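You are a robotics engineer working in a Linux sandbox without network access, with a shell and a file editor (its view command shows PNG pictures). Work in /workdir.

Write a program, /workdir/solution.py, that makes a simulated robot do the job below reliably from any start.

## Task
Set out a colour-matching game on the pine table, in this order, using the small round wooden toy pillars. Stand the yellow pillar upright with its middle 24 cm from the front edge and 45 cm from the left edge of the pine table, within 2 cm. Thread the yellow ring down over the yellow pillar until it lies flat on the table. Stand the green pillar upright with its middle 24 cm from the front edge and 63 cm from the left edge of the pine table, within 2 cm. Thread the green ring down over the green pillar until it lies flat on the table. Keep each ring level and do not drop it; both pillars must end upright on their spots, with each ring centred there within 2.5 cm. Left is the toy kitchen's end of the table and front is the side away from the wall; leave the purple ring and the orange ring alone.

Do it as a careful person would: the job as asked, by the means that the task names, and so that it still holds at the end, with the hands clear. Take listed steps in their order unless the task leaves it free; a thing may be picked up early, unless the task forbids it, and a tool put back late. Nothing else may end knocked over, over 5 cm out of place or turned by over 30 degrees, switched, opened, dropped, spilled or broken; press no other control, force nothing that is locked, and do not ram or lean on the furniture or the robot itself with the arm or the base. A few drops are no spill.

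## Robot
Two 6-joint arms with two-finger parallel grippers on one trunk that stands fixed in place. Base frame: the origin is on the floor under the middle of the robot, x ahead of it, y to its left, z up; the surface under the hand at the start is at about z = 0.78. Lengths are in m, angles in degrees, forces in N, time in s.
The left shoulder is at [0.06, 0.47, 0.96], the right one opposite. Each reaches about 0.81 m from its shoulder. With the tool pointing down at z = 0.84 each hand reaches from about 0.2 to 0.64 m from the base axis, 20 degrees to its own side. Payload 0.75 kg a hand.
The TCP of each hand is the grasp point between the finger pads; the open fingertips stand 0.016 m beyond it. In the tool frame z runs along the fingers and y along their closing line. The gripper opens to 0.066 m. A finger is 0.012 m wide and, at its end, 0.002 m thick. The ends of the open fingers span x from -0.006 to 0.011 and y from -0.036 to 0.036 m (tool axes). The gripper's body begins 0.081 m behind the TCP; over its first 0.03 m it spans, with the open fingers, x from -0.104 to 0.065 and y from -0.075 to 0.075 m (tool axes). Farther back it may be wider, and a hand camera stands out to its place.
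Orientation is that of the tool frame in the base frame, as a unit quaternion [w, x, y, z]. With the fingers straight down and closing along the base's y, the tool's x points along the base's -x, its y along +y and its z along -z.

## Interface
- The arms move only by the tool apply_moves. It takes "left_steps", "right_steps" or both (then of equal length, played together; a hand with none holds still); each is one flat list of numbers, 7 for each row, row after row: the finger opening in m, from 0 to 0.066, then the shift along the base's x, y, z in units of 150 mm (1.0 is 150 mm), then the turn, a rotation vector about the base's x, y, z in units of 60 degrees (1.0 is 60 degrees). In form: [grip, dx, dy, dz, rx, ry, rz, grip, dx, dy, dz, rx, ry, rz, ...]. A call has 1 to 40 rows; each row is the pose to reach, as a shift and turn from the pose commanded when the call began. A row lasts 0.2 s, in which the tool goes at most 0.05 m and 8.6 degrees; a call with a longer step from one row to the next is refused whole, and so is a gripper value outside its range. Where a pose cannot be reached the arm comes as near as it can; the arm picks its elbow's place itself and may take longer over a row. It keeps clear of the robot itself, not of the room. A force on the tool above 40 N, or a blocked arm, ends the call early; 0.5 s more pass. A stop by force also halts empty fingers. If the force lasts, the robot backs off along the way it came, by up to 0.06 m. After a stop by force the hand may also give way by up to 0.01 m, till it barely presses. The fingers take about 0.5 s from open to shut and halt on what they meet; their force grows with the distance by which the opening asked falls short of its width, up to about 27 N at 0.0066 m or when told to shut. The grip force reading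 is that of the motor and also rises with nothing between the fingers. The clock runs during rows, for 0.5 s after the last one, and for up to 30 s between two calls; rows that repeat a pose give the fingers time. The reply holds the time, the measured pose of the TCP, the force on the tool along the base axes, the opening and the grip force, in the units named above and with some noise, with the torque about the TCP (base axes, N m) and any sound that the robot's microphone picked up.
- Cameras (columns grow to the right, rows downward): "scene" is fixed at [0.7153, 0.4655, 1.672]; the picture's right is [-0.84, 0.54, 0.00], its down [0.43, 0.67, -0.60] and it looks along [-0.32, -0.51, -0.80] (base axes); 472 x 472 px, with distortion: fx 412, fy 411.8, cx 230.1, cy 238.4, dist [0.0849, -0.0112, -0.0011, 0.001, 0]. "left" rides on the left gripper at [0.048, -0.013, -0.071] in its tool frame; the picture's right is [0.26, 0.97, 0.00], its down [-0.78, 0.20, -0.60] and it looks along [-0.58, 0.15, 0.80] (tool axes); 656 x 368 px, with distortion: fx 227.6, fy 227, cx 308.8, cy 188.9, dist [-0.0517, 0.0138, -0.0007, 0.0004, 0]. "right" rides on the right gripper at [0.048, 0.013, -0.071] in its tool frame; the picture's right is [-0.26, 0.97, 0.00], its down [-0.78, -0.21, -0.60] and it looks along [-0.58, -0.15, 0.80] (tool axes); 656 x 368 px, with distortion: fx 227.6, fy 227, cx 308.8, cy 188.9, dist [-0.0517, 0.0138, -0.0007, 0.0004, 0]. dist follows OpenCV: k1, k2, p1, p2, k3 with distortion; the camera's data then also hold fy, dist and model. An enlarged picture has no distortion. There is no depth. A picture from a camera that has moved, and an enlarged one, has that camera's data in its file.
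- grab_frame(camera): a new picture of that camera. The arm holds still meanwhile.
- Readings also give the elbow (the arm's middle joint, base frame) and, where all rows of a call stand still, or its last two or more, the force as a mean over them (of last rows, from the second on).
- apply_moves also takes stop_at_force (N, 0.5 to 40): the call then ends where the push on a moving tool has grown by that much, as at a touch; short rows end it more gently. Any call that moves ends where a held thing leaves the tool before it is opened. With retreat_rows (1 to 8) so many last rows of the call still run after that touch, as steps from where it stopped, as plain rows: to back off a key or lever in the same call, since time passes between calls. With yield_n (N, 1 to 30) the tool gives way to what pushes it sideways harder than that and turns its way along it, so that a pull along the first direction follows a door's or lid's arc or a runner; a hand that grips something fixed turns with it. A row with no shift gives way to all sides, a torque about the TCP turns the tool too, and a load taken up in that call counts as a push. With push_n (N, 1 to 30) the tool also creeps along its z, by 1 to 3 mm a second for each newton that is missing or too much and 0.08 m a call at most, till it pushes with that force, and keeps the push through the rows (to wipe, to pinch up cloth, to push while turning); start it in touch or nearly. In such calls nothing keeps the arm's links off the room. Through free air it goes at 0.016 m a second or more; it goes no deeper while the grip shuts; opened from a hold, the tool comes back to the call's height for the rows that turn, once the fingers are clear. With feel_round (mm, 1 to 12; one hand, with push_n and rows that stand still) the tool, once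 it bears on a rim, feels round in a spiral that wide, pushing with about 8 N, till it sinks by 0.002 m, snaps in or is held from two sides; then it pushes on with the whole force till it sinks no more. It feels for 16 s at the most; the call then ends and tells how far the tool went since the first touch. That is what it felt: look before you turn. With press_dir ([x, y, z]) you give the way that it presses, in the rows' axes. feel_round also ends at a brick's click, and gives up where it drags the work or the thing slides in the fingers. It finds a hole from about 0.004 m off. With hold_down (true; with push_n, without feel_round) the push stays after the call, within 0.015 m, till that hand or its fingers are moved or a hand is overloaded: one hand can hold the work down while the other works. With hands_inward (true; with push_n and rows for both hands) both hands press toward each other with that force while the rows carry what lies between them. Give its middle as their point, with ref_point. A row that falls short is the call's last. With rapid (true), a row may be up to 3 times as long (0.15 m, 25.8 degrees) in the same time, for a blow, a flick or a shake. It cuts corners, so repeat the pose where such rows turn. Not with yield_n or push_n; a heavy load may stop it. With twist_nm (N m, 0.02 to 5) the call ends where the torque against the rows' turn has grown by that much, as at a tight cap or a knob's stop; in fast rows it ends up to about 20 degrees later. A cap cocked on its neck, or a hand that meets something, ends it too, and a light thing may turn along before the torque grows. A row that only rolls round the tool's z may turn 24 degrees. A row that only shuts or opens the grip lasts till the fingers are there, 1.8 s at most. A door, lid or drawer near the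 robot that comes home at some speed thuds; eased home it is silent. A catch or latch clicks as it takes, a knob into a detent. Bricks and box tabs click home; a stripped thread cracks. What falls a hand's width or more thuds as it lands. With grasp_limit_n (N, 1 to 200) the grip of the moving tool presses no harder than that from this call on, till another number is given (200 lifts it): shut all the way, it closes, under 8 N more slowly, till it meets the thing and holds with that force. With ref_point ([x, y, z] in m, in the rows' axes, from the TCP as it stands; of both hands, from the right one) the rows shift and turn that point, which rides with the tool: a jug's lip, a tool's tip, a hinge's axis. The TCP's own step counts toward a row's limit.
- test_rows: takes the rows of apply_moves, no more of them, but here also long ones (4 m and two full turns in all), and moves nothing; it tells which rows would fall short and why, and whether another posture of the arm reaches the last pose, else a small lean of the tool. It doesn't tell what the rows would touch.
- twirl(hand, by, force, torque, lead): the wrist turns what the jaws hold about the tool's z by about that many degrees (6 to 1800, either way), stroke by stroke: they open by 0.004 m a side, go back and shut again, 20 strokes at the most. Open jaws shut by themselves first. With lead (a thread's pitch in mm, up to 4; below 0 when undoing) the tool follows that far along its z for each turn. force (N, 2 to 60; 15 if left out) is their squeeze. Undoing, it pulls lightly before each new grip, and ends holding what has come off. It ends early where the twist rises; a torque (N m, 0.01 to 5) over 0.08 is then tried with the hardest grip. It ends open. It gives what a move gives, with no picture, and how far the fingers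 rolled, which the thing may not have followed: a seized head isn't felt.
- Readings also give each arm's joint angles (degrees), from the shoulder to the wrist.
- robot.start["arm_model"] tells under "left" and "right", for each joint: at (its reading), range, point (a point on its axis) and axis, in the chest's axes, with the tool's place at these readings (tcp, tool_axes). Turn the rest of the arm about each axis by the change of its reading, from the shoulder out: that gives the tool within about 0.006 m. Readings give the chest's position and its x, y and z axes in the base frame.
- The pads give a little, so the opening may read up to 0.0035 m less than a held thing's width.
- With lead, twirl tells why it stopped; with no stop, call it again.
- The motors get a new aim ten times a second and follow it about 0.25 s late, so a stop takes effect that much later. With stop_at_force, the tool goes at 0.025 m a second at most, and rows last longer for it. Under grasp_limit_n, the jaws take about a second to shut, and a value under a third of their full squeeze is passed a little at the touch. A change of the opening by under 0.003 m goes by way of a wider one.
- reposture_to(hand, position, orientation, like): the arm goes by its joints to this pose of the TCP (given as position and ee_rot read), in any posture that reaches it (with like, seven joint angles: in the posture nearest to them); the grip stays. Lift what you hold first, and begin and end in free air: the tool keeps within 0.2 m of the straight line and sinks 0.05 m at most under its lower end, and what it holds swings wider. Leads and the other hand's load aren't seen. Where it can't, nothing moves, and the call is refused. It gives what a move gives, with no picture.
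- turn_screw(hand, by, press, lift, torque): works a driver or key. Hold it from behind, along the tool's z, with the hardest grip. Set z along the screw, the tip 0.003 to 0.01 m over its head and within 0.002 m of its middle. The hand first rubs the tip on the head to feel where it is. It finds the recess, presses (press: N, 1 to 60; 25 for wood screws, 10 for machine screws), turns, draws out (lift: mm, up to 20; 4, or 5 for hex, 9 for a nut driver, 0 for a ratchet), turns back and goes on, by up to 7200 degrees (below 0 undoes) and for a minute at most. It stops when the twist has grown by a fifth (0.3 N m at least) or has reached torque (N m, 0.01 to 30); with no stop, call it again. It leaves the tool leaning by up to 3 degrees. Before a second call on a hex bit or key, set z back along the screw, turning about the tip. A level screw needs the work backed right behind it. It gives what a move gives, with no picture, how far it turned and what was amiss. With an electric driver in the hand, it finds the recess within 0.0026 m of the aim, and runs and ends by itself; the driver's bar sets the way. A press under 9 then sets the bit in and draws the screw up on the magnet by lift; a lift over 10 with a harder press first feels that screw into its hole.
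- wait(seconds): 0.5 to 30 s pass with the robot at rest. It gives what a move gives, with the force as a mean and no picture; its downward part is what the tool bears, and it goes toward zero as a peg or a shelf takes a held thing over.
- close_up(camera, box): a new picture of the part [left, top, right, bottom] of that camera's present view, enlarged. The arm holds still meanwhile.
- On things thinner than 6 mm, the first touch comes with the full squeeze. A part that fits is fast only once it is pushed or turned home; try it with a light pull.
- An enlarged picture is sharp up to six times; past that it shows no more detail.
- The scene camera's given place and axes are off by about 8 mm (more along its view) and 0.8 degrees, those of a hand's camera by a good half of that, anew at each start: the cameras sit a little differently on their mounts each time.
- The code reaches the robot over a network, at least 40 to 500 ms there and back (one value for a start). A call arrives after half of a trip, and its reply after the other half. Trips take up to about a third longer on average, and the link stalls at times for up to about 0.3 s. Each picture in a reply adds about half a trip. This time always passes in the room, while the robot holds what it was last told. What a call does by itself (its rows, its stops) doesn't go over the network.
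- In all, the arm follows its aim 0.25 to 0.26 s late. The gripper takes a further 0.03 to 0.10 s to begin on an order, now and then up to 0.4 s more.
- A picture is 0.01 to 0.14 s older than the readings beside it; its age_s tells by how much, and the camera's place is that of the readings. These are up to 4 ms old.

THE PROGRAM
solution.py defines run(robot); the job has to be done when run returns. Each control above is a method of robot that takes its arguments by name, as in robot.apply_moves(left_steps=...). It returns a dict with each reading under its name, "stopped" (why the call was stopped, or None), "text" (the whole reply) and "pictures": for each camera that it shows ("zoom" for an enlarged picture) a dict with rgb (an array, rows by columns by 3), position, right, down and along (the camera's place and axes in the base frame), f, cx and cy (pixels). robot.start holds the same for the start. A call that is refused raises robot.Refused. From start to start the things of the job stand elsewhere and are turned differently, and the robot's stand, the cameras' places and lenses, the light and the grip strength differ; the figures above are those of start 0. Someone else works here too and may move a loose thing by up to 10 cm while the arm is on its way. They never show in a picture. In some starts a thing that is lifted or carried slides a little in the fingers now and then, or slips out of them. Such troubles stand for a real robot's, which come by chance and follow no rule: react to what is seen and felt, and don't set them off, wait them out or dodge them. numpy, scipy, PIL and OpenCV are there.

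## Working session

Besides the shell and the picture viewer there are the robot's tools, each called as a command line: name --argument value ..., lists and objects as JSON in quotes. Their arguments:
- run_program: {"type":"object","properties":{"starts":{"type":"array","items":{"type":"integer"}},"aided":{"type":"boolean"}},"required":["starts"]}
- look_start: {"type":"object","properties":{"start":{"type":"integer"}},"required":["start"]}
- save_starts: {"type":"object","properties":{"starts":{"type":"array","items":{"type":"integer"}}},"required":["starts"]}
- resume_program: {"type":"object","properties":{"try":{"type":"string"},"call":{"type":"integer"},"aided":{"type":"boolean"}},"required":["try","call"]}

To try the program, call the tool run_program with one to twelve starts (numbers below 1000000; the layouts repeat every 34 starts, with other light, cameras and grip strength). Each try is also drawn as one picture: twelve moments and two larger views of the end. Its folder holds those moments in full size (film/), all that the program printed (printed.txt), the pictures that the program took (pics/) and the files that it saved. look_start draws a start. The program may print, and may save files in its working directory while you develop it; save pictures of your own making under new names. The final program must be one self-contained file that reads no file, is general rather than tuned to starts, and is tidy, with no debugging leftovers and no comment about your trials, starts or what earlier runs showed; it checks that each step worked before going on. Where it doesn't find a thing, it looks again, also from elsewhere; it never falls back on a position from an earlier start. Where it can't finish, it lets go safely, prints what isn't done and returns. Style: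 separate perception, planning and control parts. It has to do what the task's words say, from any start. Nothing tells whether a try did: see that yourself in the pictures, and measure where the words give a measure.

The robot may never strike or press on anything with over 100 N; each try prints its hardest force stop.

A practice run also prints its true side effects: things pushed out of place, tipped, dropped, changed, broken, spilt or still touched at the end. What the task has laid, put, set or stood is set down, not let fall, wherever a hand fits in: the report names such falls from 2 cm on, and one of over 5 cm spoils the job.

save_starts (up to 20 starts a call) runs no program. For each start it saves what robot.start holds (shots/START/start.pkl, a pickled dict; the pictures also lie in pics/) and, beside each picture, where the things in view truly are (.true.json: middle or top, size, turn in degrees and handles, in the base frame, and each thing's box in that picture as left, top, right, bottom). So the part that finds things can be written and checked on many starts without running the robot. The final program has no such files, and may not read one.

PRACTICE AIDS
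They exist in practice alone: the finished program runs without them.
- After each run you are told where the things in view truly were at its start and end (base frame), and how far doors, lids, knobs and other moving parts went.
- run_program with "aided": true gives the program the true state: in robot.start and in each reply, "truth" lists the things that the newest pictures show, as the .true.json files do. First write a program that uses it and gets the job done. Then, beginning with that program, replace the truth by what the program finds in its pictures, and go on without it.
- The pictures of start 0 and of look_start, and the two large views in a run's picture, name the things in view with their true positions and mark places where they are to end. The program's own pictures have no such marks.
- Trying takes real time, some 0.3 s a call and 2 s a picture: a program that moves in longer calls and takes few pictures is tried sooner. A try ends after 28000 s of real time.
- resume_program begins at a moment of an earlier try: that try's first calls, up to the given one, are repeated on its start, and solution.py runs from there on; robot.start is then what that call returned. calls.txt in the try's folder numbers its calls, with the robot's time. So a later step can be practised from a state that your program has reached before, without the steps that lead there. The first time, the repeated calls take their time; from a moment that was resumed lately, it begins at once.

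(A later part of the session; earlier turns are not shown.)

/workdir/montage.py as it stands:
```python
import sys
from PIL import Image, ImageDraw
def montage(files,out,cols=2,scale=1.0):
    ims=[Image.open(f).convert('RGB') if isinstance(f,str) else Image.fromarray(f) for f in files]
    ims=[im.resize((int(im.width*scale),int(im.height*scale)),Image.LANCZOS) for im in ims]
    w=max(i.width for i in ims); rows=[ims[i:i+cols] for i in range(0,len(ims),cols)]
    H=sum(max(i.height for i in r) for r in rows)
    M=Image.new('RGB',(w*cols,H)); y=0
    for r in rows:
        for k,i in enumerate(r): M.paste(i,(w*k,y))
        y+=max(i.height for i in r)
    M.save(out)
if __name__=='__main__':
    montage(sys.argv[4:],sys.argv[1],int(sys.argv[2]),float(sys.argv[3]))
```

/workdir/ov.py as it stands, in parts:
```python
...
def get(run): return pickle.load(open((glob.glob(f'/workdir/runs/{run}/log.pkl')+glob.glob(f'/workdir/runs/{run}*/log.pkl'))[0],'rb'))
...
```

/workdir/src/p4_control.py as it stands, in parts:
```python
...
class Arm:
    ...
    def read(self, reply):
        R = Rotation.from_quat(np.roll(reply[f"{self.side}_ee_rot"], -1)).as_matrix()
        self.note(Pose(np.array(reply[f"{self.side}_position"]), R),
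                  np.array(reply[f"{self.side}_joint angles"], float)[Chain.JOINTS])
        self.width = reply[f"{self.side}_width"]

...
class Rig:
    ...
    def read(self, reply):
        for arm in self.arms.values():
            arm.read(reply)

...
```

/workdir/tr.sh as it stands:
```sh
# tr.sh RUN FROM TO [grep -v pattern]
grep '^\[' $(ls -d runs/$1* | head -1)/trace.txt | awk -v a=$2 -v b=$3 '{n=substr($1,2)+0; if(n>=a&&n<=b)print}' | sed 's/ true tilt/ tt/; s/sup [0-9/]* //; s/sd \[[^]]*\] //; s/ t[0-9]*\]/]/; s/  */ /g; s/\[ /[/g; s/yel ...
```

run_program --starts '[14,16,12,2,7,19]' --aided true

```text
start 14: the program ran to its end; ended at 221 s after 176 calls; force stops 0; side effects: none; picture: runs/033_start14/film.png
truly, at the start (base frame, m): toy pillar middle [0.377, 0.039, 0.81], turned -5.0 degrees; pine table top [0.47, -0.295, 0.78], turned -90.0 degrees; stacking ring middle [0.353, 0.191, 0.793], turned -163.0 degrees; toy pillar middle [0.361, -0.027, 0.81], turned -50.0 degrees; stacking ring middle [0.352, -0.176, 0.793], turned 50.0 degrees; letter block X middle [0.474, -0.4, 0.799], turned -90.0 degrees; letter block V middle [0.544, -0.383, 0.799], turned -90.0 degrees; letter block W middle [0.374, -0.48, 0.799], turned -90.0 degrees; board book middle [0.634, -0.35, 0.788], turned -90.0 degrees; letter block Y middle [0.494, -0.48, 0.799], turned -90.0 degrees
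truly, at the end (base frame, m): toy pillar middle [0.478, 0.066, 0.81], turned 10.0 degrees; pine table top [0.47, -0.295, 0.78], turned -90.0 degrees; stacking ring middle [0.479, 0.066, 0.793], turned -167.0 degrees; toy pillar middle [0.482, -0.115, 0.81], turned -67.0 degrees; stacking ring middle [0.482, -0.115, 0.793], turned 50.0 degrees; letter block W middle [0.374, -0.48, 0.799], turned -90.0 degrees; letter block X middle [0.474, -0.4, 0.799], turned -90.0 degrees; letter block Y middle [0.494, -0.48, 0.799], turned -90.0 degrees; letter block V middle [0.544, -0.383, 0.799], turned -90.0 degrees; board book middle [0.414, -0.61, 0.788], turned -84.0 degrees; board book middle [0.634, -0.35, 0.788], turned -90.0 degrees; wax crayon middle [0.6, -0.57, 0.786], turned -87.0 degrees; wax crayon middle [0.59, -0.6, 0.786], turned -92.0 degrees; wax crayon middle [0.58, -0.63, 0.786], turned -83.0 degrees; toy car middle [0.679, 0.41, 0.802], turned -60.0 degrees; wax crayon middle [0.57, -0.66, 0.786], turned -87.0 degrees
dips [7, 10] calls 177 time 220.8 cpu 28

start 16: the program ran to its end; ended at 303 s after 202 calls; force stops 0; side effects: none; picture: runs/033_start16/film.png
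truly, at the start (base frame, m): toy pillar middle [0.355, 0.055, 0.81], turned -59.0 degrees; pine table top [0.47, -0.295, 0.78], turned -90.0 degrees; stacking ring middle [0.329, 0.156, 0.793], turned 26.0 degrees; toy pillar middle [0.361, -0.056, 0.81], turned 163.0 degrees; stacking ring middle [0.34, -0.299, 0.793], turned -16.0 degrees; letter block X middle [0.462, -0.4, 0.799], turned -90.0 degrees; letter block V middle [0.532, -0.383, 0.799], turned -90.0 degrees; letter block W middle [0.362, -0.48, 0.799], turned -90.0 degrees
truly, at the end (base frame, m): toy pillar middle [0.481, 0.065, 0.81], turned -43.0 degrees; pine table top [0.47, -0.295, 0.78], turned -90.0 degrees; stacking ring middle [0.481, 0.064, 0.793], turned 27.0 degrees; toy pillar middle [0.482, -0.113, 0.81], turned 149.0 degrees; stacking ring middle [0.482, -0.113, 0.793], turned -19.0 degrees; letter block W middle [0.362, -0.48, 0.799], turned -90.0 degrees; letter block X middle [0.462, -0.4, 0.799], turned -90.0 degrees; letter block Y middle [0.482, -0.48, 0.799], turned -90.0 degrees; letter block V middle [0.532, -0.383, 0.799], turned -90.0 degrees; board book middle [0.402, -0.61, 0.788], turned -84.0 degrees; board book middle [0.622, -0.35, 0.788], turned -90.0 degrees; wax crayon middle [0.6, -0.57, 0.786], turned -87.0 degrees; wax crayon middle [0.59, -0.6, 0.786], turned -92.0 degrees; toy car middle [0.679, 0.41, 0.802], turned -60.0 degrees; wax crayon middle [0.58, -0.63, 0.786], turned -83.0 degrees; wax crayon middle [0.57, -0.66, 0.786], turned -87.0 degrees
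dips [3, 15] calls 203 time 302.9 cpu 30

start 12: the program ran to its end; ended at 355 s after 195 calls; force stops 0; side effects: toy pillar tipped; picture: runs/033_start12/film.png
truly, at the start (base frame, m): toy pillar middle [0.268, 0.12, 0.81], turned -90.0 degrees; pine table top [0.47, -0.245, 0.78], turned -90.0 degrees; stacking ring middle [0.341, 0.126, 0.793], turned -177.0 degrees; toy pillar middle [0.273, 0.031, 0.81], turned -104.0 degrees; stacking ring middle [0.369, -0.208, 0.793], turned 29.0 degrees; letter block X middle [0.368, -0.35, 0.799], turned -90.0 degrees; letter block V middle [0.437, -0.333, 0.799], turned -90.0 degrees; board book middle [0.528, -0.3, 0.788], turned -90.0 degrees; letter block W middle [0.268, -0.43, 0.799], turned -90.0 degrees; letter block Y middle [0.388, -0.43, 0.799], turned -90.0 degrees
truly, at the end (base frame, m): toy pillar middle [0.458, 0.097, 0.795], turned -93.0 degrees; pine table top [0.47, -0.245, 0.78], turned -90.0 degrees; stacking ring middle [0.425, 0.103, 0.81], turned -173.0 degrees; toy pillar middle [0.273, 0.031, 0.81], turned -104.0 degrees; stacking ring middle [0.369, -0.208, 0.793], turned 29.0 degrees; letter block W middle [0.268, -0.43, 0.799], turned -90.0 degrees; letter block X middle [0.368, -0.35, 0.799], turned -90.0 degrees; letter block Y middle [0.388, -0.43, 0.799], turned -90.0 degrees; letter block V middle [0.437, -0.333, 0.799], turned -90.0 degrees; board book middle [0.308, -0.56, 0.788], turned -84.0 degrees; board book middle [0.528, -0.3, 0.788], turned -90.0 degrees; wax crayon middle [0.6, -0.52, 0.786], turned -87.0 degrees; wax crayon middle [0.59, -0.55, 0.786], turned -92.0 degrees; wax crayon middle [0.58, -0.58, 0.786], turned -83.0 degrees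; wax crayon middle [0.57, -0.61, 0.786], turned -87.0 degrees; wax crayon middle [0.56, -0.64, 0.786], turned -87.0 degrees
Setback: the yellow pillar is not seen on its spot.
Setback: the yellow pillar is not found.
Setback: the yellow pillar is not found.
Setback: the yellow pillar is not found.
Setback: the yellow pillar is not found.
Not done: the yellow pillar is not seen upright on its spot.
Not done: the yellow ring is not seen lying round its pillar.
Not done: the green pillar is not seen upright on its spot.
Not done: the green ring is not seen lying round its pillar.
dips [5] calls 196 time 355.3 cpu 143

start 2: the program ran to its end; ended at 339 s after 220 calls; force stops 0; side effects: none; picture: runs/033_start2/film.png
truly, at the start (base frame, m): toy pillar middle [0.366, 0.15, 0.81], turned 67.0 degrees; pine table top [0.47, -0.195, 0.78], turned -90.0 degrees; stacking ring middle [0.426, 0.363, 0.793], turned -119.0 degrees; toy pillar middle [0.373, 0.053, 0.81], turned -119.0 degrees; stacking ring middle [0.472, -0.12, 0.793], turned 10.0 degrees; letter block X middle [0.485, -0.3, 0.799], turned -90.0 degrees; letter block V middle [0.555, -0.283, 0.799], turned -90.0 degrees; letter block W middle [0.385, -0.38, 0.799], turned -90.0 degrees; letter block Y middle [0.505, -0.38, 0.799], turned -90.0 degrees; board book middle [0.645, -0.25, 0.788], turned -90.0 degrees
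truly, at the end (base frame, m): toy pillar middle [0.481, 0.16, 0.81], turned 112.0 degrees; pine table top [0.47, -0.195, 0.78], turned -90.0 degrees; stacking ring middle [0.481, 0.16, 0.793], turned -131.0 degrees; toy pillar middle [0.482, -0.013, 0.81], turned -135.0 degrees; stacking ring middle [0.482, -0.012, 0.793], turned 31.0 degrees; letter block W middle [0.385, -0.38, 0.799], turned -90.0 degrees; board book middle [0.425, -0.51, 0.788], turned -84.0 degrees; letter block Y middle [0.505, -0.38, 0.799], turned -90.0 degrees; letter block X middle [0.485, -0.3, 0.799], turned -90.0 degrees; letter block V middle [0.555, -0.283, 0.799], turned -90.0 degrees; wax crayon middle [0.59, -0.5, 0.786], turned -92.0 degrees; wax crayon middle [0.6, -0.47, 0.786], turned -87.0 degrees; wax crayon middle [0.58, -0.53, 0.786], turned -83.0 degrees; wax crayon middle [0.57, -0.56, 0.786], turned -87.0 degrees; wax crayon middle [0.56, -0.59, 0.786], turned -87.0 degrees; board book middle [0.645, -0.25, 0.788], turned -90.0 degrees
Setback: the green ring is not where it was.
dips [7, 5] calls 221 time 338.9 cpu 65

start 7: the program ran to its end; ended at 275 s after 206 calls; force stops 0; side effects: none; picture: runs/033_start7/film.png
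truly, at the start (base frame, m): toy pillar middle [0.267, 0.12, 0.81], turned 143.0 degrees; pine table top [0.42, -0.245, 0.78], turned -90.0 degrees; stacking ring middle [0.276, 0.359, 0.793], turned 46.0 degrees; toy pillar middle [0.28, 0.027, 0.81], turned 157.0 degrees; stacking ring middle [0.339, -0.262, 0.793], turned 87.0 degrees; toy car middle [0.629, 0.46, 0.802], turned -60.0 degrees; toy van middle [0.691, 0.341, 0.802], turned -110.0 degrees; stacking ring middle [0.689, 0.445, 0.813], turned -79.0 degrees; letter block X middle [0.37, -0.379, 0.799], turned -90.0 degrees; letter block V middle [0.44, -0.361, 0.799], turned -90.0 degrees
truly, at the end (base frame, m): toy pillar middle [0.432, 0.113, 0.81], turned 129.0 degrees; pine table top [0.42, -0.245, 0.78], turned -90.0 degrees; stacking ring middle [0.433, 0.113, 0.793], turned -11.0 degrees; toy pillar middle [0.434, -0.06, 0.81], turned -155.0 degrees; stacking ring middle [0.433, -0.059, 0.793], turned 82.0 degrees; letter block W middle [0.27, -0.459, 0.799], turned -90.0 degrees; letter block X middle [0.37, -0.379, 0.799], turned -90.0 degrees; letter block Y middle [0.39, -0.459, 0.799], turned -90.0 degrees; letter block V middle [0.44, -0.361, 0.799], turned -90.0 degrees; board book middle [0.31, -0.589, 0.788], turned -84.0 degrees; board book middle [0.53, -0.329, 0.788], turned -90.0 degrees; wax crayon middle [0.55, -0.52, 0.786], turned -87.0 degrees; wax crayon middle [0.54, -0.55, 0.786], turned -92.0 degrees; wax crayon middle [0.53, -0.58, 0.786], turned -83.0 degrees; wax crayon middle [0.52, -0.61, 0.786], turned -87.0 degrees; wax crayon middle [0.51, -0.64, 0.786], turned -87.0 degrees
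dips [11, 5] calls 207 time 275.4 cpu 33

start 19: the program ran to its end; ended at 313 s after 205 calls; force stops 0; side effects: none; picture: runs/033_start19/film.png
truly, at the start (base frame, m): toy pillar middle [0.293, 0.021, 0.81], turned -80.0 degrees; pine table top [0.42, -0.295, 0.78], turned -90.0 degrees; stacking ring middle [0.352, 0.241, 0.793], turned 128.0 degrees; toy pillar middle [0.293, -0.055, 0.81], turned -25.0 degrees; stacking ring middle [0.272, -0.267, 0.793], turned -166.0 degrees; letter block X middle [0.402, -0.4, 0.799], turned -90.0 degrees; letter block V middle [0.471, -0.383, 0.799], turned -90.0 degrees; board book middle [0.562, -0.35, 0.788], turned -90.0 degrees; letter block W middle [0.302, -0.48, 0.799], turned -90.0 degrees; letter block Y middle [0.422, -0.48, 0.799], turned -90.0 degrees
truly, at the end (base frame, m): toy pillar middle [0.432, 0.063, 0.81], turned -65.0 degrees; pine table top [0.42, -0.295, 0.78], turned -90.0 degrees; stacking ring middle [0.432, 0.063, 0.793], turned 133.0 degrees; toy pillar middle [0.434, -0.115, 0.81], turned -11.0 degrees; stacking ring middle [0.434, -0.114, 0.793], turned 180.0 degrees; letter block W middle [0.302, -0.48, 0.799], turned -90.0 degrees; letter block X middle [0.402, -0.4, 0.799], turned -90.0 degrees; letter block Y middle [0.422, -0.48, 0.799], turned -90.0 degrees; letter block V middle [0.471, -0.383, 0.799], turned -90.0 degrees; board book middle [0.342, -0.61, 0.788], turned -84.0 degrees; board book middle [0.562, -0.35, 0.788], turned -90.0 degrees; wax crayon middle [0.55, -0.57, 0.786], turned -87.0 degrees; wax crayon middle [0.54, -0.6, 0.786], turned -92.0 degrees; wax crayon middle [0.53, -0.63, 0.786], turned -83.0 degrees; toy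 car middle [0.629, 0.41, 0.802], turned -60.0 degrees; wax crayon middle [0.52, -0.66, 0.786], turned -87.0 degrees
dips [10, 8] calls 206 time 313.1 cpu 30
```

```bash
cd /workdir; sh tr.sh 033_start12 46 100 'search\|edge'; grep -n 'SETB' runs/033*/trace.txt | cut -c1-150; python3 ov.py 033_start12 3 0.8 54 56 58 60 62 64 66 68 70
```

```text
[46] move l [332. 140.9 786. ] e [0.5 -1.3 -0.7] r 0.2 w 66.0 F [0 -2 -6]
[47] move l [332. 140.9 786. ] e [-0.1 0.2 -0.3] r 0.1 w 66.0 F [8 -12 -7]
[48] see yring [349.7 123.1 792.9] ax [0.1 -0.1] hue 0.56 sh 0.90 d [-0.2 0.2 -0.1] err [9. -3. -0.] tt 0
[49] move l [341.9 131. 786.2] e [0.5 0.9 0. ] r 0.2 w 66.0 F [-11 11 1]
[50] fingers left 0.0648 5.0
[51] fingers left 0.0632 27.0
[52] move l [344.6 130.3 798.4] e [0.1 0.2 -1.7] r 0.3 w 63.2 F [-2 3 -9]
[53] see yring [353.1 121.7 803.4] ax [0. 0.2] hue 0.99 sh 0.90 d [3.6 -1.7 -0.3] err [9. -3. -1.] tt 0
[53] LOAD yring [353.1 121.7 803.4] ax [0. 0.2]
[53] == carry
[54] move l [408.7 123.6 798.8] e [0.1 0. -1. ] r 0.2 w 63.2 F [-13 11 1]
[54] == start_onto ypillar
[55] move l [408.8 123.7 860.8] e [0.3 0.4 1.9] r 0.1 w 63.2 F [-3 1 -8]
[56] see yring [418.1 115. 869.2] ax [-0. 0.1] hue 1.00 sh 0.85 d [0.1 -0.1 -0.1] err [9. -3. -1.] tt 0
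[56] LOAD yring [418.1 115. 869.2] ax [-0. 0.1]
[57] move l [482.4 114.5 858.9] e [0.4 0.2 0.4] r 0.1 w 63.0 F [-17 14 -2]
[58] see yring [491.4 106. 865.8] ax [0. -0.] hue 1.00 sh 0.88 d [-0. -0. 0.] err [9. -3. -1.] tt 0
[58] see ypillar [490.9 107.2 810.5] ax [-1. 0.4] hue 0.67 sh 1.00 d [-0.5 1.9 0.5] err [9. -3. 0.] tt 0
[58] LOAD yring [490.7 105.2 867.2] ax [0.2 0.1] miss [-0.4 -0.5 14.2] seen True
[59] move l [482. 114.8 850.8] e [1.3 -1. 1.6] r 0.3 w 63.0 F [4 -3 5]
[60] see yring [491.9 104.8 858.6] ax [-0.2 0.3] hue 1.00 sh 0.86 d [0. -0. -0.] err [9. -4. -0.] tt 0
[60] see ypillar [490.3 106.3 811.2] ax [-0.6 0.4] hue 0.75 sh 1.00 d [-0.8 0.7 1.2] err [8. -4. 1.] tt 0
[60] LOAD yring [491.9 104.7 858.7] ax [-0.2 0.3] miss [0.9 -1.2 5.7] seen True
[61] move l [481.9 115. 850.8] e [1.6 -0.8 1.1] r 0.2 w 63.0 F [3 -1 -1]
[62] see yring [491.9 105.2 858.4] ax [-0.2 0. ] hue 1.00 sh 0.90 d [-0. 0. 0.] err [8. -4. 0.] tt 0
[62] see ypillar [490.4 105.9 811. ] ax [-0.3 0.4] hue 0.75 sh 1.00 d [-0.6 0.1 1. ] err [8. -4. 1.] tt 0
[62] LOAD yring [491.9 105.3 858.3] ax [-0.2 -0. ] miss [1.1 -0.5 5.3] seen True
[63] move l [481.8 115. 843.3] e [0.2 0.2 -0.3] r 0.1 w 63.0 F [4 -4 6]
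[64] see yring [490.8 105.9 849.3] ax [-0. 0.2] hue 1.00 sh 0.90 d [0.1 -0. -0.1] err [9. -4. 0.] tt 0
[64] see ypillar [489.4 106.6 812.2] ax [-1.3 0.8] hue 0.50 sh 1.00 d [-1.4 0.7 2.2] err [7. -3. 2.] tt 0
[64] LOAD yring [490.7 106. 849.2] ax [-0. 0.2] miss [0. 0.1 -3.8] seen True
[65] move l [481.6 115.1 838.1] e [-1. -0. -1.8] r 0.4 w 63.0 F [1 1 4]
[66] see yring [489.6 106. 842.4] ax [0.3 -0.2] hue 1.00 sh 0.80 d [0. 0. 0.] err [9. -4. -1.] tt 0
[66] see ypillar [498.4 102.5 813.7] ax [0.4 0.1] hue 0.00 sh 0.53 d [7.7 -3.4 3.7] err [16. -8. 4.] tt 0
[66] put ypillar
[66] LOAD yring [489.4 106.1 842. ] ax [0.4 -0.3] miss [-11.8 5. -11. ] seen True
[66] SETBACK the ypillar is not seen on its spot
[66] == let_go
[68] move l [480.2 115.2 843.5] e [0.9 -1.4 0.2] r 0.1 w 63.0 F [2 -1 -8]
[69] move l [420.8 117.3 843.5] e [-2.3 1. 1.5] r 0.1 w 62.8 F [15 -15 -3]
[69] == lower
[70] move l [420.9 117.2 826.9] e [0.7 0.1 0.9] r 0.2 w 62.8 F [1 -2 6]
[71] see yring [430.3 108.3 834.3] ax [0.1 -0.1] hue 1.00 sh 0.89 d [0. -0.1 0. ] err [8. -4. -1.] tt 0
[71] LOAD yring [430.3 108.3 834.3] ax [0.1 -0.1]
[72] move l [420.8 117.3 810.1] e [0.7 -1.8 3.5] r 0.4 w 62.4 F [4 -4 8]
[73] see yring [430.9 105.8 820.6] ax [-4.9 4.8] hue 0.99 sh 0.93 d [0.7 -0.7 0.8] err [8. -3. -0.] tt 7
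[73] LOAD yring [430.9 105.8 820.6] ax [-4.9 4.8]
[74] move l [419.6 118.4 797.3] e [3.3 -3.8 15.3] r 1.7 w 61.8 F [-15 13 16]
[75] see yring [434.2 103.6 819.3] ax [-6.6 6.3] hue 1.00 sh 0.90 d [1.3 -1.1 1.1] err [8. -3. -1.] tt 9
[75] LOAD yring [434.2 103.6 819.3] ax [-6.6 6.3]
[76] move l [417.8 120. 797.1] e [4.9 -2.7 14.9] r 1.7 w 61.4 F [-16 14 18]
[77] see yring [436.1 104.2 818. ] ax [-7.9 7.6] hue 1.00 sh 0.90 d [1.6 -1.6 1.1] err [8. -4. -2.] tt 11
[77] LOAD yring [436.1 104.2 818. ] ax [-7.9 7.6]
[78] move l [415.7 122. 798. ] e [-0.1 2. 2.4] r 0.2 w 58.8 F [-12 12 13]
[79] see yring [437.2 102.7 808. ] ax [-0.9 5.5] hue 1.00 sh 0.16 d [7.7 -7.7 5.2] err [9. -4. -3.] tt 37
[79] MISS yring
[79] see yring [435.9 103.9 808.4] ax [-25.1 24.3] hue 0.75 sh 0.88 d [7. -7. 1.5] err [8. -3. -3.] tt 37
[79] LOAD yring [435.9 103.9 808.4] ax [-25.1 24.3]
[79] SETBACK the left arm cannot reach
[79] == release
[79] put yring
[80] fingers left 0.066 0.1
[81] move l [420.2 118.3 821.4] e [-2.5 2.1 -11.7] r 1.0 w 66.0 F [-21 19 0]
[82] move l [432.2 106.7 870. ] e [-0.5 -0. -6.6] r 0.4 w 66.0 F [-24 23 -3]
[83] move l [433.4 105.1 870. ] e [0.1 -0.1 -3.3] r 0.4 w 66.0 F [-20 19 -2] | r [301.8 -398.8 1000.1] e [0.6 -1.5 0.1] r 0.1 w 66.0 F [2 2 2]
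[85] == survey
[86] move l [280.1 431. 1072. ] e [0.2 -1.2 -3.1] r 0.3 w 66.0 F [12 -4 4] | r [281.3 -157.5 1068. ] e [1. 1.6 1.5] r 0.2 w 66.0 F [-11 -15 -11]
[88] see gpillar [281.4 29. 807.5] ax [-0.4 -0.8] hue 0.95 sh 0.79 d [0.1 -0.1 -2.5] err [8. -2. -2.] tt 0
[88] see gring [375.2 -209.1 791.1] ax [-0.1 0.4] hue 1.00 sh 0.53 d [-0.5 0.9 -1.9] err [6. -1. -2.] tt 0
[88] see gpillar [281.9 33. 801.9] ax [0.7 1.3] hue 1.00 sh 0.84 d [0.7 3.9 -8.1] err [9. 2. -8.] tt 0
[89] MISS yring
[90] MISS yring
[91] MISS ypillar
[92] MISS ypillar
[92] see ypillar [671.3 466.8 811.5] ax [-40.5 40.5] hue 0.83 sh 0.45 d wide err [213. 370. 17.] tt 90
[92] see ypillar [204.7 -443.7 808. ] ax [5.5 -3.5] hue 0.84 sh 0.27 d wide err [-68. -475. -2.] tt 0
[93] MISS ypillar
[93] see ypillar [201.3 -460.3 790.2] ax [1.2 57.2] hue 0.81 sh 0.25 d wide err [-72. -491. -20.] tt 0
[94] MISS ypillar
[95] move l [321.1 366.8 1078.9] e [-2.9 -1.5 -1.2] r 0.5 w 66.0 F [-10 6 -7] | r [322.9 -113.1 1075.2] e [-1. -0.7 -1.2] r 0.2 w 66.0 F [-11 -15 -10]
[97] see gpillar [281.6 29.4 811. ] ax [-0.4 -0.2] hue 0.88 sh 0.75 d [0.3 0.3 1. ] err [9. -2. 1.] tt 0
[97] see gring [376.9 -210.8 792.5] ax [0.2 0.6] hue 1.00 sh 0.52 d [1.1 -0.8 -0.5] err [8. -3. -1.] tt 0
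[97] see gpillar [281.1 30.7 806.8] ax [0. 0.7] hue 1.00 sh 0.83 d [-0. 1.5 -3.2] err [8. -0. -3.] tt 0
[98] MISS yring
[99] MISS yring
[100] MISS ypillar
runs/033_start12/trace.txt:125:[66 t92] SETBACK the yellow pillar is not seen on its spot
runs/033_start12/trace.txt:147:[79 t112] SETBACK the left arm cannot reach
runs/033_start12/trace.txt:239:[125 t174] SETBACK the yellow pillar is not found
runs/033_start12/trace.txt:300:[147 t230] SETBACK the yellow pillar is not found
runs/033_start12/trace.txt:362:[169 t287] SETBACK the yellow pillar is not found
runs/033_start12/trace.txt:427:[192 t344] SETBACK the yellow pillar is not found
runs/033_start2/trace.txt:184:[103 t154] SETBACK the green ring is not where it wasTraceback (most recent call last):
  File "/workdir/ov.py", line 19, in <module>
    log,fits=get(sys.argv[1]); montage([over(log,fits,int(i.rstrip('r')),i[-1]!='r') for i in sys.argv[4:]],'view/m.png',int(sys.argv[2]),float(sys.argv[3]))
                                        ~~~~^^^^^^^^^^^^^^^^^^^^^^^^^^^^^^^^^^^^^^^^
  File "/workdir/ov.py", line 9, in over
    pic=list(log[i][2]['pictures'].values())[0]; im=pic['rgb'].copy()
        ~~~~~~~~~~~~~~~~~~~~~~~~~~~~~~~~~~~~^^^
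IndexError: list index out of range
```

View /workdir/view/m.png

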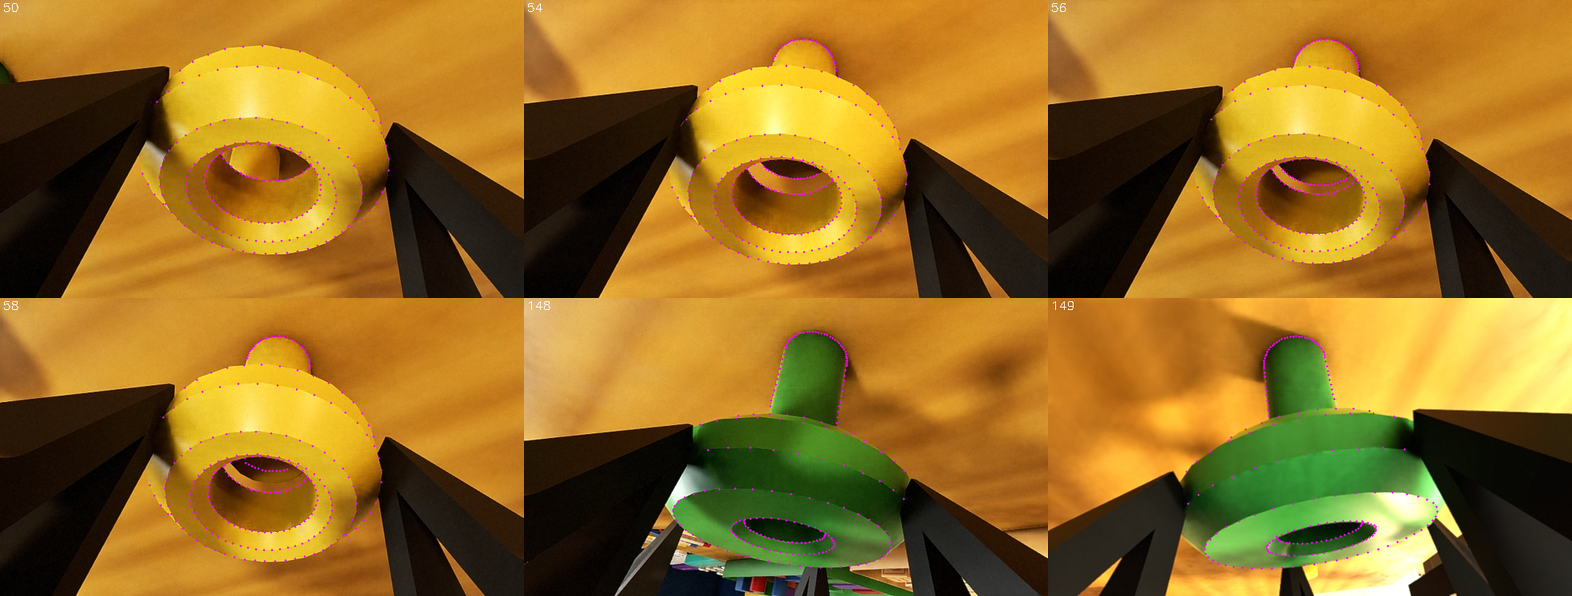

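```bash
cd /workdir; python3 ov.py 033_start12 3 0.8 62 64 66 66r 79 89r; cat > fitstat.py <<'EOF'
import re,glob,sys,numpy as np,pickle
rows=[]
for f in sorted(sum([glob.glob(f'runs/{p}*/trace.txt') for p in sys.argv[1:]],[])):
    calls={int(l.split()[0]):l.split()[-1] for l in open(f.replace('trace','calls')) if l.split()[0].isdigit()}
    L=open(f).read().split('\n')
    for i,l in enumerate(L):
        m=re.match(r'\[(\d+) .*see (\w+ \w+) .*hue ([\d.]+) sh ([\d.]+) sup (\d+)/(\d+)/(\d+) .* d (\[[^\]]*\]|wide) err \[([^\]]*)\]',l)
        if m:
            n=int(m[1]); d=np.array(m[8].strip('[]').split(),float) if m[8]!='wide' else None
            rows.append((f.split('/')[1],n,calls.get(n),m[2],float(m[3]),float(m[4]),int(m[5]),d,np.array(m[9].split(),float),'put' in L[i+1],'REJ' in L[i+1]+L[min(i+2,len(L)-1)]))
print(len(rows))
for r in rows:
    if r[7] is not None and r[2]=='close_up' and (r[9] or (r[4]+r[5]<1.15)): print(*r[:7],r[7].round(),r[8],'put'*r[9],'REJ'*r[10])
EOF
python3 fitstat.py 031 032 033
```

```text
2646
031_start10 8 close_up yellow ring 1.0 0.73 183 [ 1.  2. -2.] [  4. -16. -10.] put 
031_start10 9 close_up green ring 1.0 0.73 182 [ 0.  0. -0.] [10.  6. -2.] put 
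031_start10 10 close_up green pillar 1.0 0.64 75 [ 0. -0. -1.] [12.  6. -7.] put 
031_start10 14 close_up yellow pillar 1.0 0.87 115 [-0. -0.  1.] [ 8.  5. -2.] put 
031_start10 14 close_up yellow pillar 0.66 0.77 104 [-2. -0. 12.] [ 6.  6. 12.] put 
031_start10 14 close_up yellow pillar 1.0 0.9 117 [-0. 12. -2.] [ 8.  8. -2.] put 
031_start10 59 close_up yellow ring 0.75 0.25 104 [-1. -0. -2.] [ 4.  8. -1.]  
031_start10 136 close_up green pillar 1.0 0.95 39 [ 2. -2. -4.] [ 9.  5. -4.] put 
031_start13 8 close_up green ring 1.0 0.72 174 [0. 1. 1.] [10. 19. -1.] put 
031_start13 9 close_up yellow pillar 1.0 0.74 99 [-0. -4.  4.] [-3. 18.  3.] put 
031_start13 10 close_up green pillar 1.0 0.85 99 [-0. -2.  3.] [ 3. 15. -4.] put 
031_start13 14 close_up yellow ring 1.0 0.52 134 [-1.  2.  3.] [ -4. -19.   5.] put 
031_start13 86 close_up yellow pillar 0.76 0.35 47 [-10.   0.   9.] [192. 362.  -2.]  
031_start13 166 close_up green ring 0.86 0.8 153 [-2. -3.  0.] [ 5. -5.  0.] put 
031_start13 195 close_up green ring 0.39 0.72 122 [-1.  3.  3.] [6. 1. 3.]  
031_start13 213 close_up green ring 0.11 0.64 102 [-2.  2.  0.] [ 4. -0.  1.]  
031_start13 219 close_up green ring 0.0 0.78 118 [-1.  4.  0.] [4. 0. 3.]  
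031_start13 225 close_up green ring 0.4 0.73 117 [-1.  7. -1.] [4. 0. 3.]  
031_start13 228 close_up green ring 0.29 0.72 107 [-1.  3. -0.] [4. 1. 2.]  
031_start13 231 close_up green ring 0.38 0.71 112 [-1.  3. -0.] [ 4. -0.  2.]  
031_start13 235 close_up green ring 0.4 0.69 103 [ 2. -6.  0.] [ 5. -6.  4.]  
031_start13 237 close_up green ring 0.38 0.67 100 [-1.  3.  0.] [ 4. -0.  4.]  
031_start13 246 close_up green ring 0.39 0.59 83 [-2.  6. -2.] [3. 1. 2.]  
031_start13 252 close_up green ring 0.41 0.53 76 [-1.  6. -2.] [3. 1. 2.]  
031_start13 258 close_up green ring 0.42 0.64 90 [-1.  6. -1.] [3. 0. 2.]  
031_start13 264 close_up green ring 0.46 0.53 72 [-1.  6. -1.] [2. 1. 2.]  
031_start13 267 close_up green pillar 1.0 0.84 44 [-1.  0. -0.] [ 3. -1. -1.] put REJ
031_start13 268 close_up green ring 0.45 0.69 114 [-1. -3.  3.] [ 3. -6.  3.]  
031_start13 268 close_up green pillar 1.0 0.91 46 [-1.  0.  1.] [ 3. -1. -0.] put REJ
031_start13 277 close_up green ring 0.62 0.49 74 [ -1. -10.   3.] [  2. -11.   4.]  
031_start13 279 close_up green ring 0.46 0.51 82 [ 0.  6. -0.] [2. 0. 2.]  
031_start13 387 close_up green ring 0.93 0.77 127 [ 0. -6.  4.] [ 3. -5.  4.] put 
031_start4 8 close_up yellow ring 1.0 0.66 178 [-0.  1.  2.] [-5. 16. -9.] put 
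031_start4 9 close_up green ring 1.0 0.64 164 [0. 0. 0.] [-2.  4. -1.] put 
031_start4 13 close_up yellow pillar 1.0 0.82 102 [ 1.  1. -2.] [ 9.  1. -2.] put 
031_start4 14 close_up green pillar 1.0 0.87 102 [-1. -1.  3.] [ 5. -0. -2.] put 
031_start4 82 close_up yellow ring 0.81 0.64 166 [-0.  1.  2.] [ 9. -4.  0.] put 
031_start4 173 close_up green ring 0.42 0.71 120 [ 0.  2. -2.] [ 7. -5.  0.]  
031_start4 179 close_up green ring 0.38 0.74 126 [-0.  1. -1.] [ 7. -6.  1.]  
031_start4 182 close_up green pillar 1.0 0.88 49 [ 1.  0. -1.] [ 7. -6. -1.] put REJ
031_start4 185 close_up green ring 0.25 0.53 78 [-2.  5. -0.] [ 4. -3.  2.]  
031_start4 188 close_up green ring 0.38 0.65 109 [ 1.  0. -1.] [ 7. -5.  0.]  
031_start4 197 close_up green ring 0.43 0.67 108 [ 0.  1. -0.] [ 7. -5.  1.]  
031_start4 200 close_up green ring 0.29 0.6 95 [-0.  1. -0.] [ 6. -5.  1.]  
031_start4 203 close_up green ring 0.38 0.57 82 [-0.  2.  1.] [ 7. -5.  1.]  
031_start4 212 close_up green ring 0.45 0.57 92 [-0.  3. -1.] [ 6. -4.  1.]  
031_start4 255 close_up green ring 0.33 0.81 114 [-0.  0.  0.] [ 5. -9.  2.]  
031_start4 258 close_up green ring 0.33 0.8 128 [ 0. -0.  1.] [ 4. -9.  3.]  
031_start4 264 close_up green ring 0.33 0.78 127 [0. 0. 1.] [ 5. -9.  2.]  
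031_start4 267 close_up green ring 0.33 0.81 131 [ 0. -0.  1.] [ 4. -9.  2.]  
031_start4 269 close_up green pillar 1.0 0.77 59 [-0.  0.  1.] [ 4. -6.  1.] put 
031_start4 278 close_up green pillar 0.93 0.76 48 [ 1.  1. -1.] [ 4. -7. -2.] put REJ
031_start4 279 close_up green ring 0.31 0.69 103 [-0.  0.  1.] [ 3. -9.  3.]  
031_start4 279 close_up green pillar 1.0 0.96 49 [1. 1. 1.] [ 3. -6. -0.] put 
031_start4 285 close_up green ring 0.43 0.7 85 [ 0. -0.  0.] [ 4. -9.  2.]  
031_start9 8 close_up green ring 0.88 0.8 190 [0. 0. 0.] [ 4.  6. -0.] put 
031_start9 12 close_up yellow ring 1.0 0.88 211 [0. 0. 0.] [2. 7. 6.] put 
031_start9 13 close_up yellow pillar 1.0 0.85 107 [-1. -2.  2.] [ 4.  2. -3.] put 
031_start9 13 close_up yellow pillar 0.21 0.75 103 [ 0. -1.  0.] [4. 1. 0.]  
031_start9 14 close_up green pillar 0.92 0.9 103 [-2. -3.  4.] [-2.  6. -1.] put 
031_start9 31 close_up yellow pillar 0.22 0.65 92 [-0.  0.  0.] [ 6.  1. -1.]  
031_start9 155 close_up green ring 0.2 0.85 138 [ 0.  2. -2.] [ 7.  0. -0.]  
031_start9 158 close_up green ring 0.33 0.8 126 [ 1.  1. -1.] [ 7. -1.  1.]  
031_start9 167 close_up green ring 0.32 0.77 130 [ 1.  2. -1.] [ 6. -1.  2.]  
031_start9 176 close_up green ring 0.24 0.62 92 [-0.  2. -1.] [6. 0. 2.]  
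031_start9 182 close_up green ring 0.38 0.66 74 [ 0.  4. -1.] [6. 0. 1.]  
031_start9 183 close_up green ring 0.43 0.63 73 [-0. -5.  2.] [ 6. -5.  3.]  
032_start12 8 close_up yellow ring 1.0 0.47 116 [-0. -3.  4.] [-5.  2.  6.] put 
032_start12 9 close_up green ring 1.0 0.68 169 [0. 0. 1.] [ 7.  4. -2.] put 
032_start12 10 close_up yellow pillar 1.0 0.77 116 [ 0.  0. -0.] [-0. -3.  4.] put 
032_start12 11 close_up green pillar 1.0 0.79 128 [-0. -2.  3.] [ 5.  1. -3.] put 
032_start12 78 close_up yellow pillar 0.56 1.0 53 [0. 0. 2.] [ 5. -2.  1.] put 
032_start12 86 close_up yellow pillar 0.57 1.0 51 [ 0. -1.  0.] [ 5. -1. -1.] put REJ
032_start14 8 close_up green ring 1.0 0.74 184 [0. 0. 0.] [-5. -5. -1.] put 
032_start14 12 close_up yellow ring 0.94 0.83 207 [-0.  1.  2.] [ 8.  9. -5.] put 
032_start14 13 close_up yellow pillar 0.88 0.72 113 [-0. -1.  3.] [ 4. -5. 10.] put 
032_start14 14 close_up green pillar 1.0 0.85 132 [ 1.  0. -2.] [-1. -5.  1.] put 
032_start14 58 close_up yellow pillar 1.0 0.81 43 [-2.  2. -0.] [-5.  0. -0.] put REJ
032_start14 64 close_up yellow pillar 1.0 0.84 40 [-2.  2. -0.] [-4.  1. -0.] put REJ
032_start16 8 close_up green ring 1.0 0.65 164 [0. 0. 1.] [  8. -21.   8.] put 
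032_start16 9 close_up green pillar 1.0 0.93 140 [-2. -1.  5.] [11.  8.  1.] put 
032_start16 13 close_up yellow ring 0.88 0.66 179 [0. 1. 1.] [ 16.  13. -10.] put 
032_start16 14 close_up yellow pillar 1.0 0.9 139 [-1. -2.  5.] [ 5.  8. 13.] put 
032_start2 8 close_up yellow ring 1.0 0.77 200 [0. 1. 1.] [  4. -18.   5.] put 
032_start2 9 close_up green ring 1.0 0.68 161 [0. 0. 0.] [-3. 10.  1.] put 
032_start2 13 close_up yellow pillar 1.0 0.91 140 [-1. -2.  3.] [ 6.  5. -1.] put 
032_start2 14 close_up green pillar 1.0 0.9 139 [-1. -2.  3.] [ 6.  5. -4.] put 
032_start2 23 close_up yellow pillar 0.33 0.78 136 [ 0.  0. -1.] [ 4.  2. -1.]  
032_start2 27 close_up yellow pillar 0.41 0.72 107 [ 0. -1. -0.] [ 4.  2. -0.]  
032_start2 56 close_up yellow pillar 0.0 0.95 41 [-1.  0.  1.] [2. 3. 1.]  
032_start24 8 close_up green ring 1.0 0.73 173 [0. 0. 0.] [  7. -16.  -1.] put 
032_start24 9 close_up green pillar 1.0 0.82 125 [-2. -2.  5.] [13. 11. -1.] put 
032_start24 17 close_up yellow ring 1.0 0.71 185 [-0.  1.  1.] [ 3. 10. -1.] put 
032_start24 18 close_up yellow pillar 1.0 0.75 130 [-1. -2.  5.] [7. 3. 4.] put 
032_start5 8 close_up yellow ring 1.0 0.78 201 [0. 1. 1.] [-10.  17.  -9.] put 
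032_start5 9 close_up green ring 1.0 0.65 167 [1. 1. 0.] [1. 2. 1.] put 
032_start5 10 close_up green pillar 1.0 0.89 135 [-2. -1.  4.] [ 3.  3. -1.] put 
032_start5 14 close_up yellow pillar 1.0 0.85 132 [-0. -0.  1.] [ 2. -3.  9.] put 
032_start5 14 close_up yellow pillar 0.61 0.48 76 [-2.  2.  3.] [ 1. -1.  3.]  
032_start5 172 close_up green pillar 0.81 0.71 86 [ 1.  2. -0.] [ 1. -3. -0.] put 
033_start12 8 close_up yellow ring 1.0 0.47 119 [-0. -2.  4.] [-5.  1.  8.] put 
033_start12 9 close_up green ring 1.0 0.69 170 [0. 0. 0.] [ 6.  6. -4.] put 
033_start12 10 close_up yellow pillar 1.0 0.79 131 [ 0. -1.  1.] [-0. -0.  1.] put 
033_start12 11 close_up green pillar 1.0 0.84 135 [-0. -2.  4.] [ 6.  2. -3.] put 
033_start12 66 close_up yellow pillar 0.0 0.53 22 [ 8. -3.  4.] [16. -8.  4.] put 
033_start12 183 close_up yellow pillar 0.72 0.24 44 [ 0. -2. -4.] [ 111. -481.  -19.]  
033_start14 8 close_up green ring 1.0 0.74 185 [0. 0. 0.] [-5. -5. -1.] put 
033_start14 12 close_up yellow ring 0.88 0.83 202 [0. 1. 1.] [ 9.  9. -5.] put 
033_start14 13 close_up yellow pillar 0.88 0.67 109 [-0. -0.  1.] [ 5. -5.  9.] put 
033_start14 14 close_up green pillar 1.0 0.87 136 [-0. -0. -0.] [-1. -4.  0.] put 
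033_start14 127 close_up green pillar 1.0 0.83 57 [2. 0. 1.] [ 5. -1.  0.] put REJ
033_start14 128 close_up green pillar 1.0 0.77 51 [ 1.  2. -5.] [ 4.  1. -6.] put REJ
033_start14 148 close_up green ring 0.38 0.72 88 [ 0. -0. -0.] [ 4. -0.  1.]  
033_start16 8 close_up green ring 1.0 0.64 161 [0. 0. 0.] [  8. -22.   8.] put 
033_start16 9 close_up green pillar 1.0 0.91 141 [-2. -1.  5.] [11.  8.  1.] put 
033_start16 13 close_up yellow ring 0.88 0.67 182 [0. 1. 1.] [ 16.  14. -10.] put 
033_start16 14 close_up yellow pillar 1.0 0.9 142 [-1. -3.  6.] [ 5.  7. 14.] put 
033_start16 134 close_up green pillar 1.0 0.92 50 [ 1. -2.  3.] [3. 2. 2.] put 
033_start19 8 close_up green ring 1.0 0.71 171 [0. 1. 1.] [27. -8.  1.] put 
033_start19 9 close_up yellow pillar 1.0 0.81 124 [-0. -2.  4.] [-3. 11. -0.] put 
033_start19 9 close_up yellow pillar 0.18 0.83 131 [  3.  10. -15.] [ -6.  25. -15.]  
033_start19 10 close_up green pillar 0.74 0.82 125 [-0. -1.  4.] [-6. 12.  2.] put 
033_start19 14 close_up yellow ring 1.0 0.81 214 [-0.  1.  3.] [ 2.  0. -2.] put 
033_start19 58 close_up yellow pillar 1.0 0.8 38 [-1.  0. -2.] [ 4. -1. -2.] put REJ
033_start19 60 close_up yellow pillar 1.0 0.82 40 [-2.  0.  0.] [ 3. -1. -1.] put REJ
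033_start19 147 close_up green ring 0.5 0.61 99 [-2.  1.  0.] [ 5. -1.  0.]  
033_start19 150 close_up green ring 0.5 0.61 97 [-1.  0.  0.] [ 4. -2.  0.]  
033_start19 150 close_up green pillar 0.14 0.71 53 [ 0.  1. -3.] [ 5. -1. -3.]  
033_start19 153 close_up green ring 0.44 0.65 108 [-0.  1. -0.] [ 4. -3. -0.]  
033_start19 153 close_up green pillar 0.17 0.63 41 [ 0.  2. -2.] [ 5. -1. -2.]  
033_start19 156 close_up green ring 0.29 0.58 98 [-0.  0.  0.] [ 4. -3.  1.]  
033_start19 156 close_up green pillar 0.0 0.62 40 [ 0.  2. -2.] [ 5. -1. -2.]  
033_start19 159 close_up green ring 0.45 0.6 103 [-1.  0.  0.] [ 4. -3.  0.]  
033_start19 159 close_up green pillar 0.09 0.67 42 [-0.  1. -2.] [ 4. -2. -2.]  
033_start19 162 close_up green ring 0.36 0.56 92 [-0.  0. -0.] [ 4. -3.  1.]  
033_start19 162 close_up green pillar 0.08 0.61 39 [-0.  2. -2.] [ 4. -2. -2.]  
033_start19 165 close_up green ring 0.38 0.59 94 [-0.  0.  0.] [ 5. -3.  0.]  
033_start19 165 close_up green pillar 0.0 0.58 39 [ 0.  1. -2.] [ 4. -2. -2.]  
033_start19 168 close_up green ring 0.39 0.6 96 [-0.  0. -0.] [ 5. -3.  0.]  
033_start19 168 close_up green pillar 0.0 0.6 37 [ 0.  2. -1.] [ 4. -2. -1.]  
033_start19 171 close_up green ring 0.39 0.56 93 [-0.  0.  0.] [ 5. -4.  1.]  
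033_start19 171 close_up green pillar 0.0 0.55 31 [ 0.  1. -1.] [ 5. -2. -1.]  
033_start19 174 close_up green ring 0.42 0.53 97 [-0.  0.  0.] [ 5. -3.  1.]  
033_start2 8 close_up yellow ring 1.0 0.81 201 [1. 0. 0.] [  4. -18.   5.] put 
033_start2 9 close_up green ring 1.0 0.64 161 [0. 1. 1.] [-3. 10.  1.] put 
033_start2 13 close_up yellow pillar 1.0 0.92 139 [-0. -2.  3.] [ 7.  5. -2.] put 
033_start2 14 close_up green pillar 0.92 0.76 125 [-0.  2.  2.] [ 8. -0. -7.] put 
033_start2 23 close_up yellow pillar 0.33 0.76 136 [ 0.  0. -0.] [ 3.  3. -1.]  
033_start2 64 close_up yellow pillar 0.17 0.96 45 [-0.  0.  0.] [1. 5. 0.]  
033_start2 66 close_up yellow pillar 0.25 0.87 44 [-1.  0.  2.] [0. 5. 2.]  
033_start2 114 close_up green ring 1.0 0.66 161 [ 0. -0. -2.] [ 1.  3. -0.] put 
033_start7 8 close_up yellow ring 0.93 0.76 199 [0. 1. 0.] [11. 13. -4.] put 
033_start7 9 close_up green ring 0.94 0.75 186 [ 0.  0. -0.] [-15.   6.  -5.] put 
033_start7 10 close_up yellow pillar 1.0 0.74 113 [ 0. -3.  4.] [16.  1.  3.] put 
033_start7 11 close_up green pillar 1.0 0.84 138 [-0. -2.  5.] [14.  3.  0.] put 
033_start7 200 close_up yellow ring 0.7 0.44 74 [-2.  2.  3.] [4. 1. 3.]  
```

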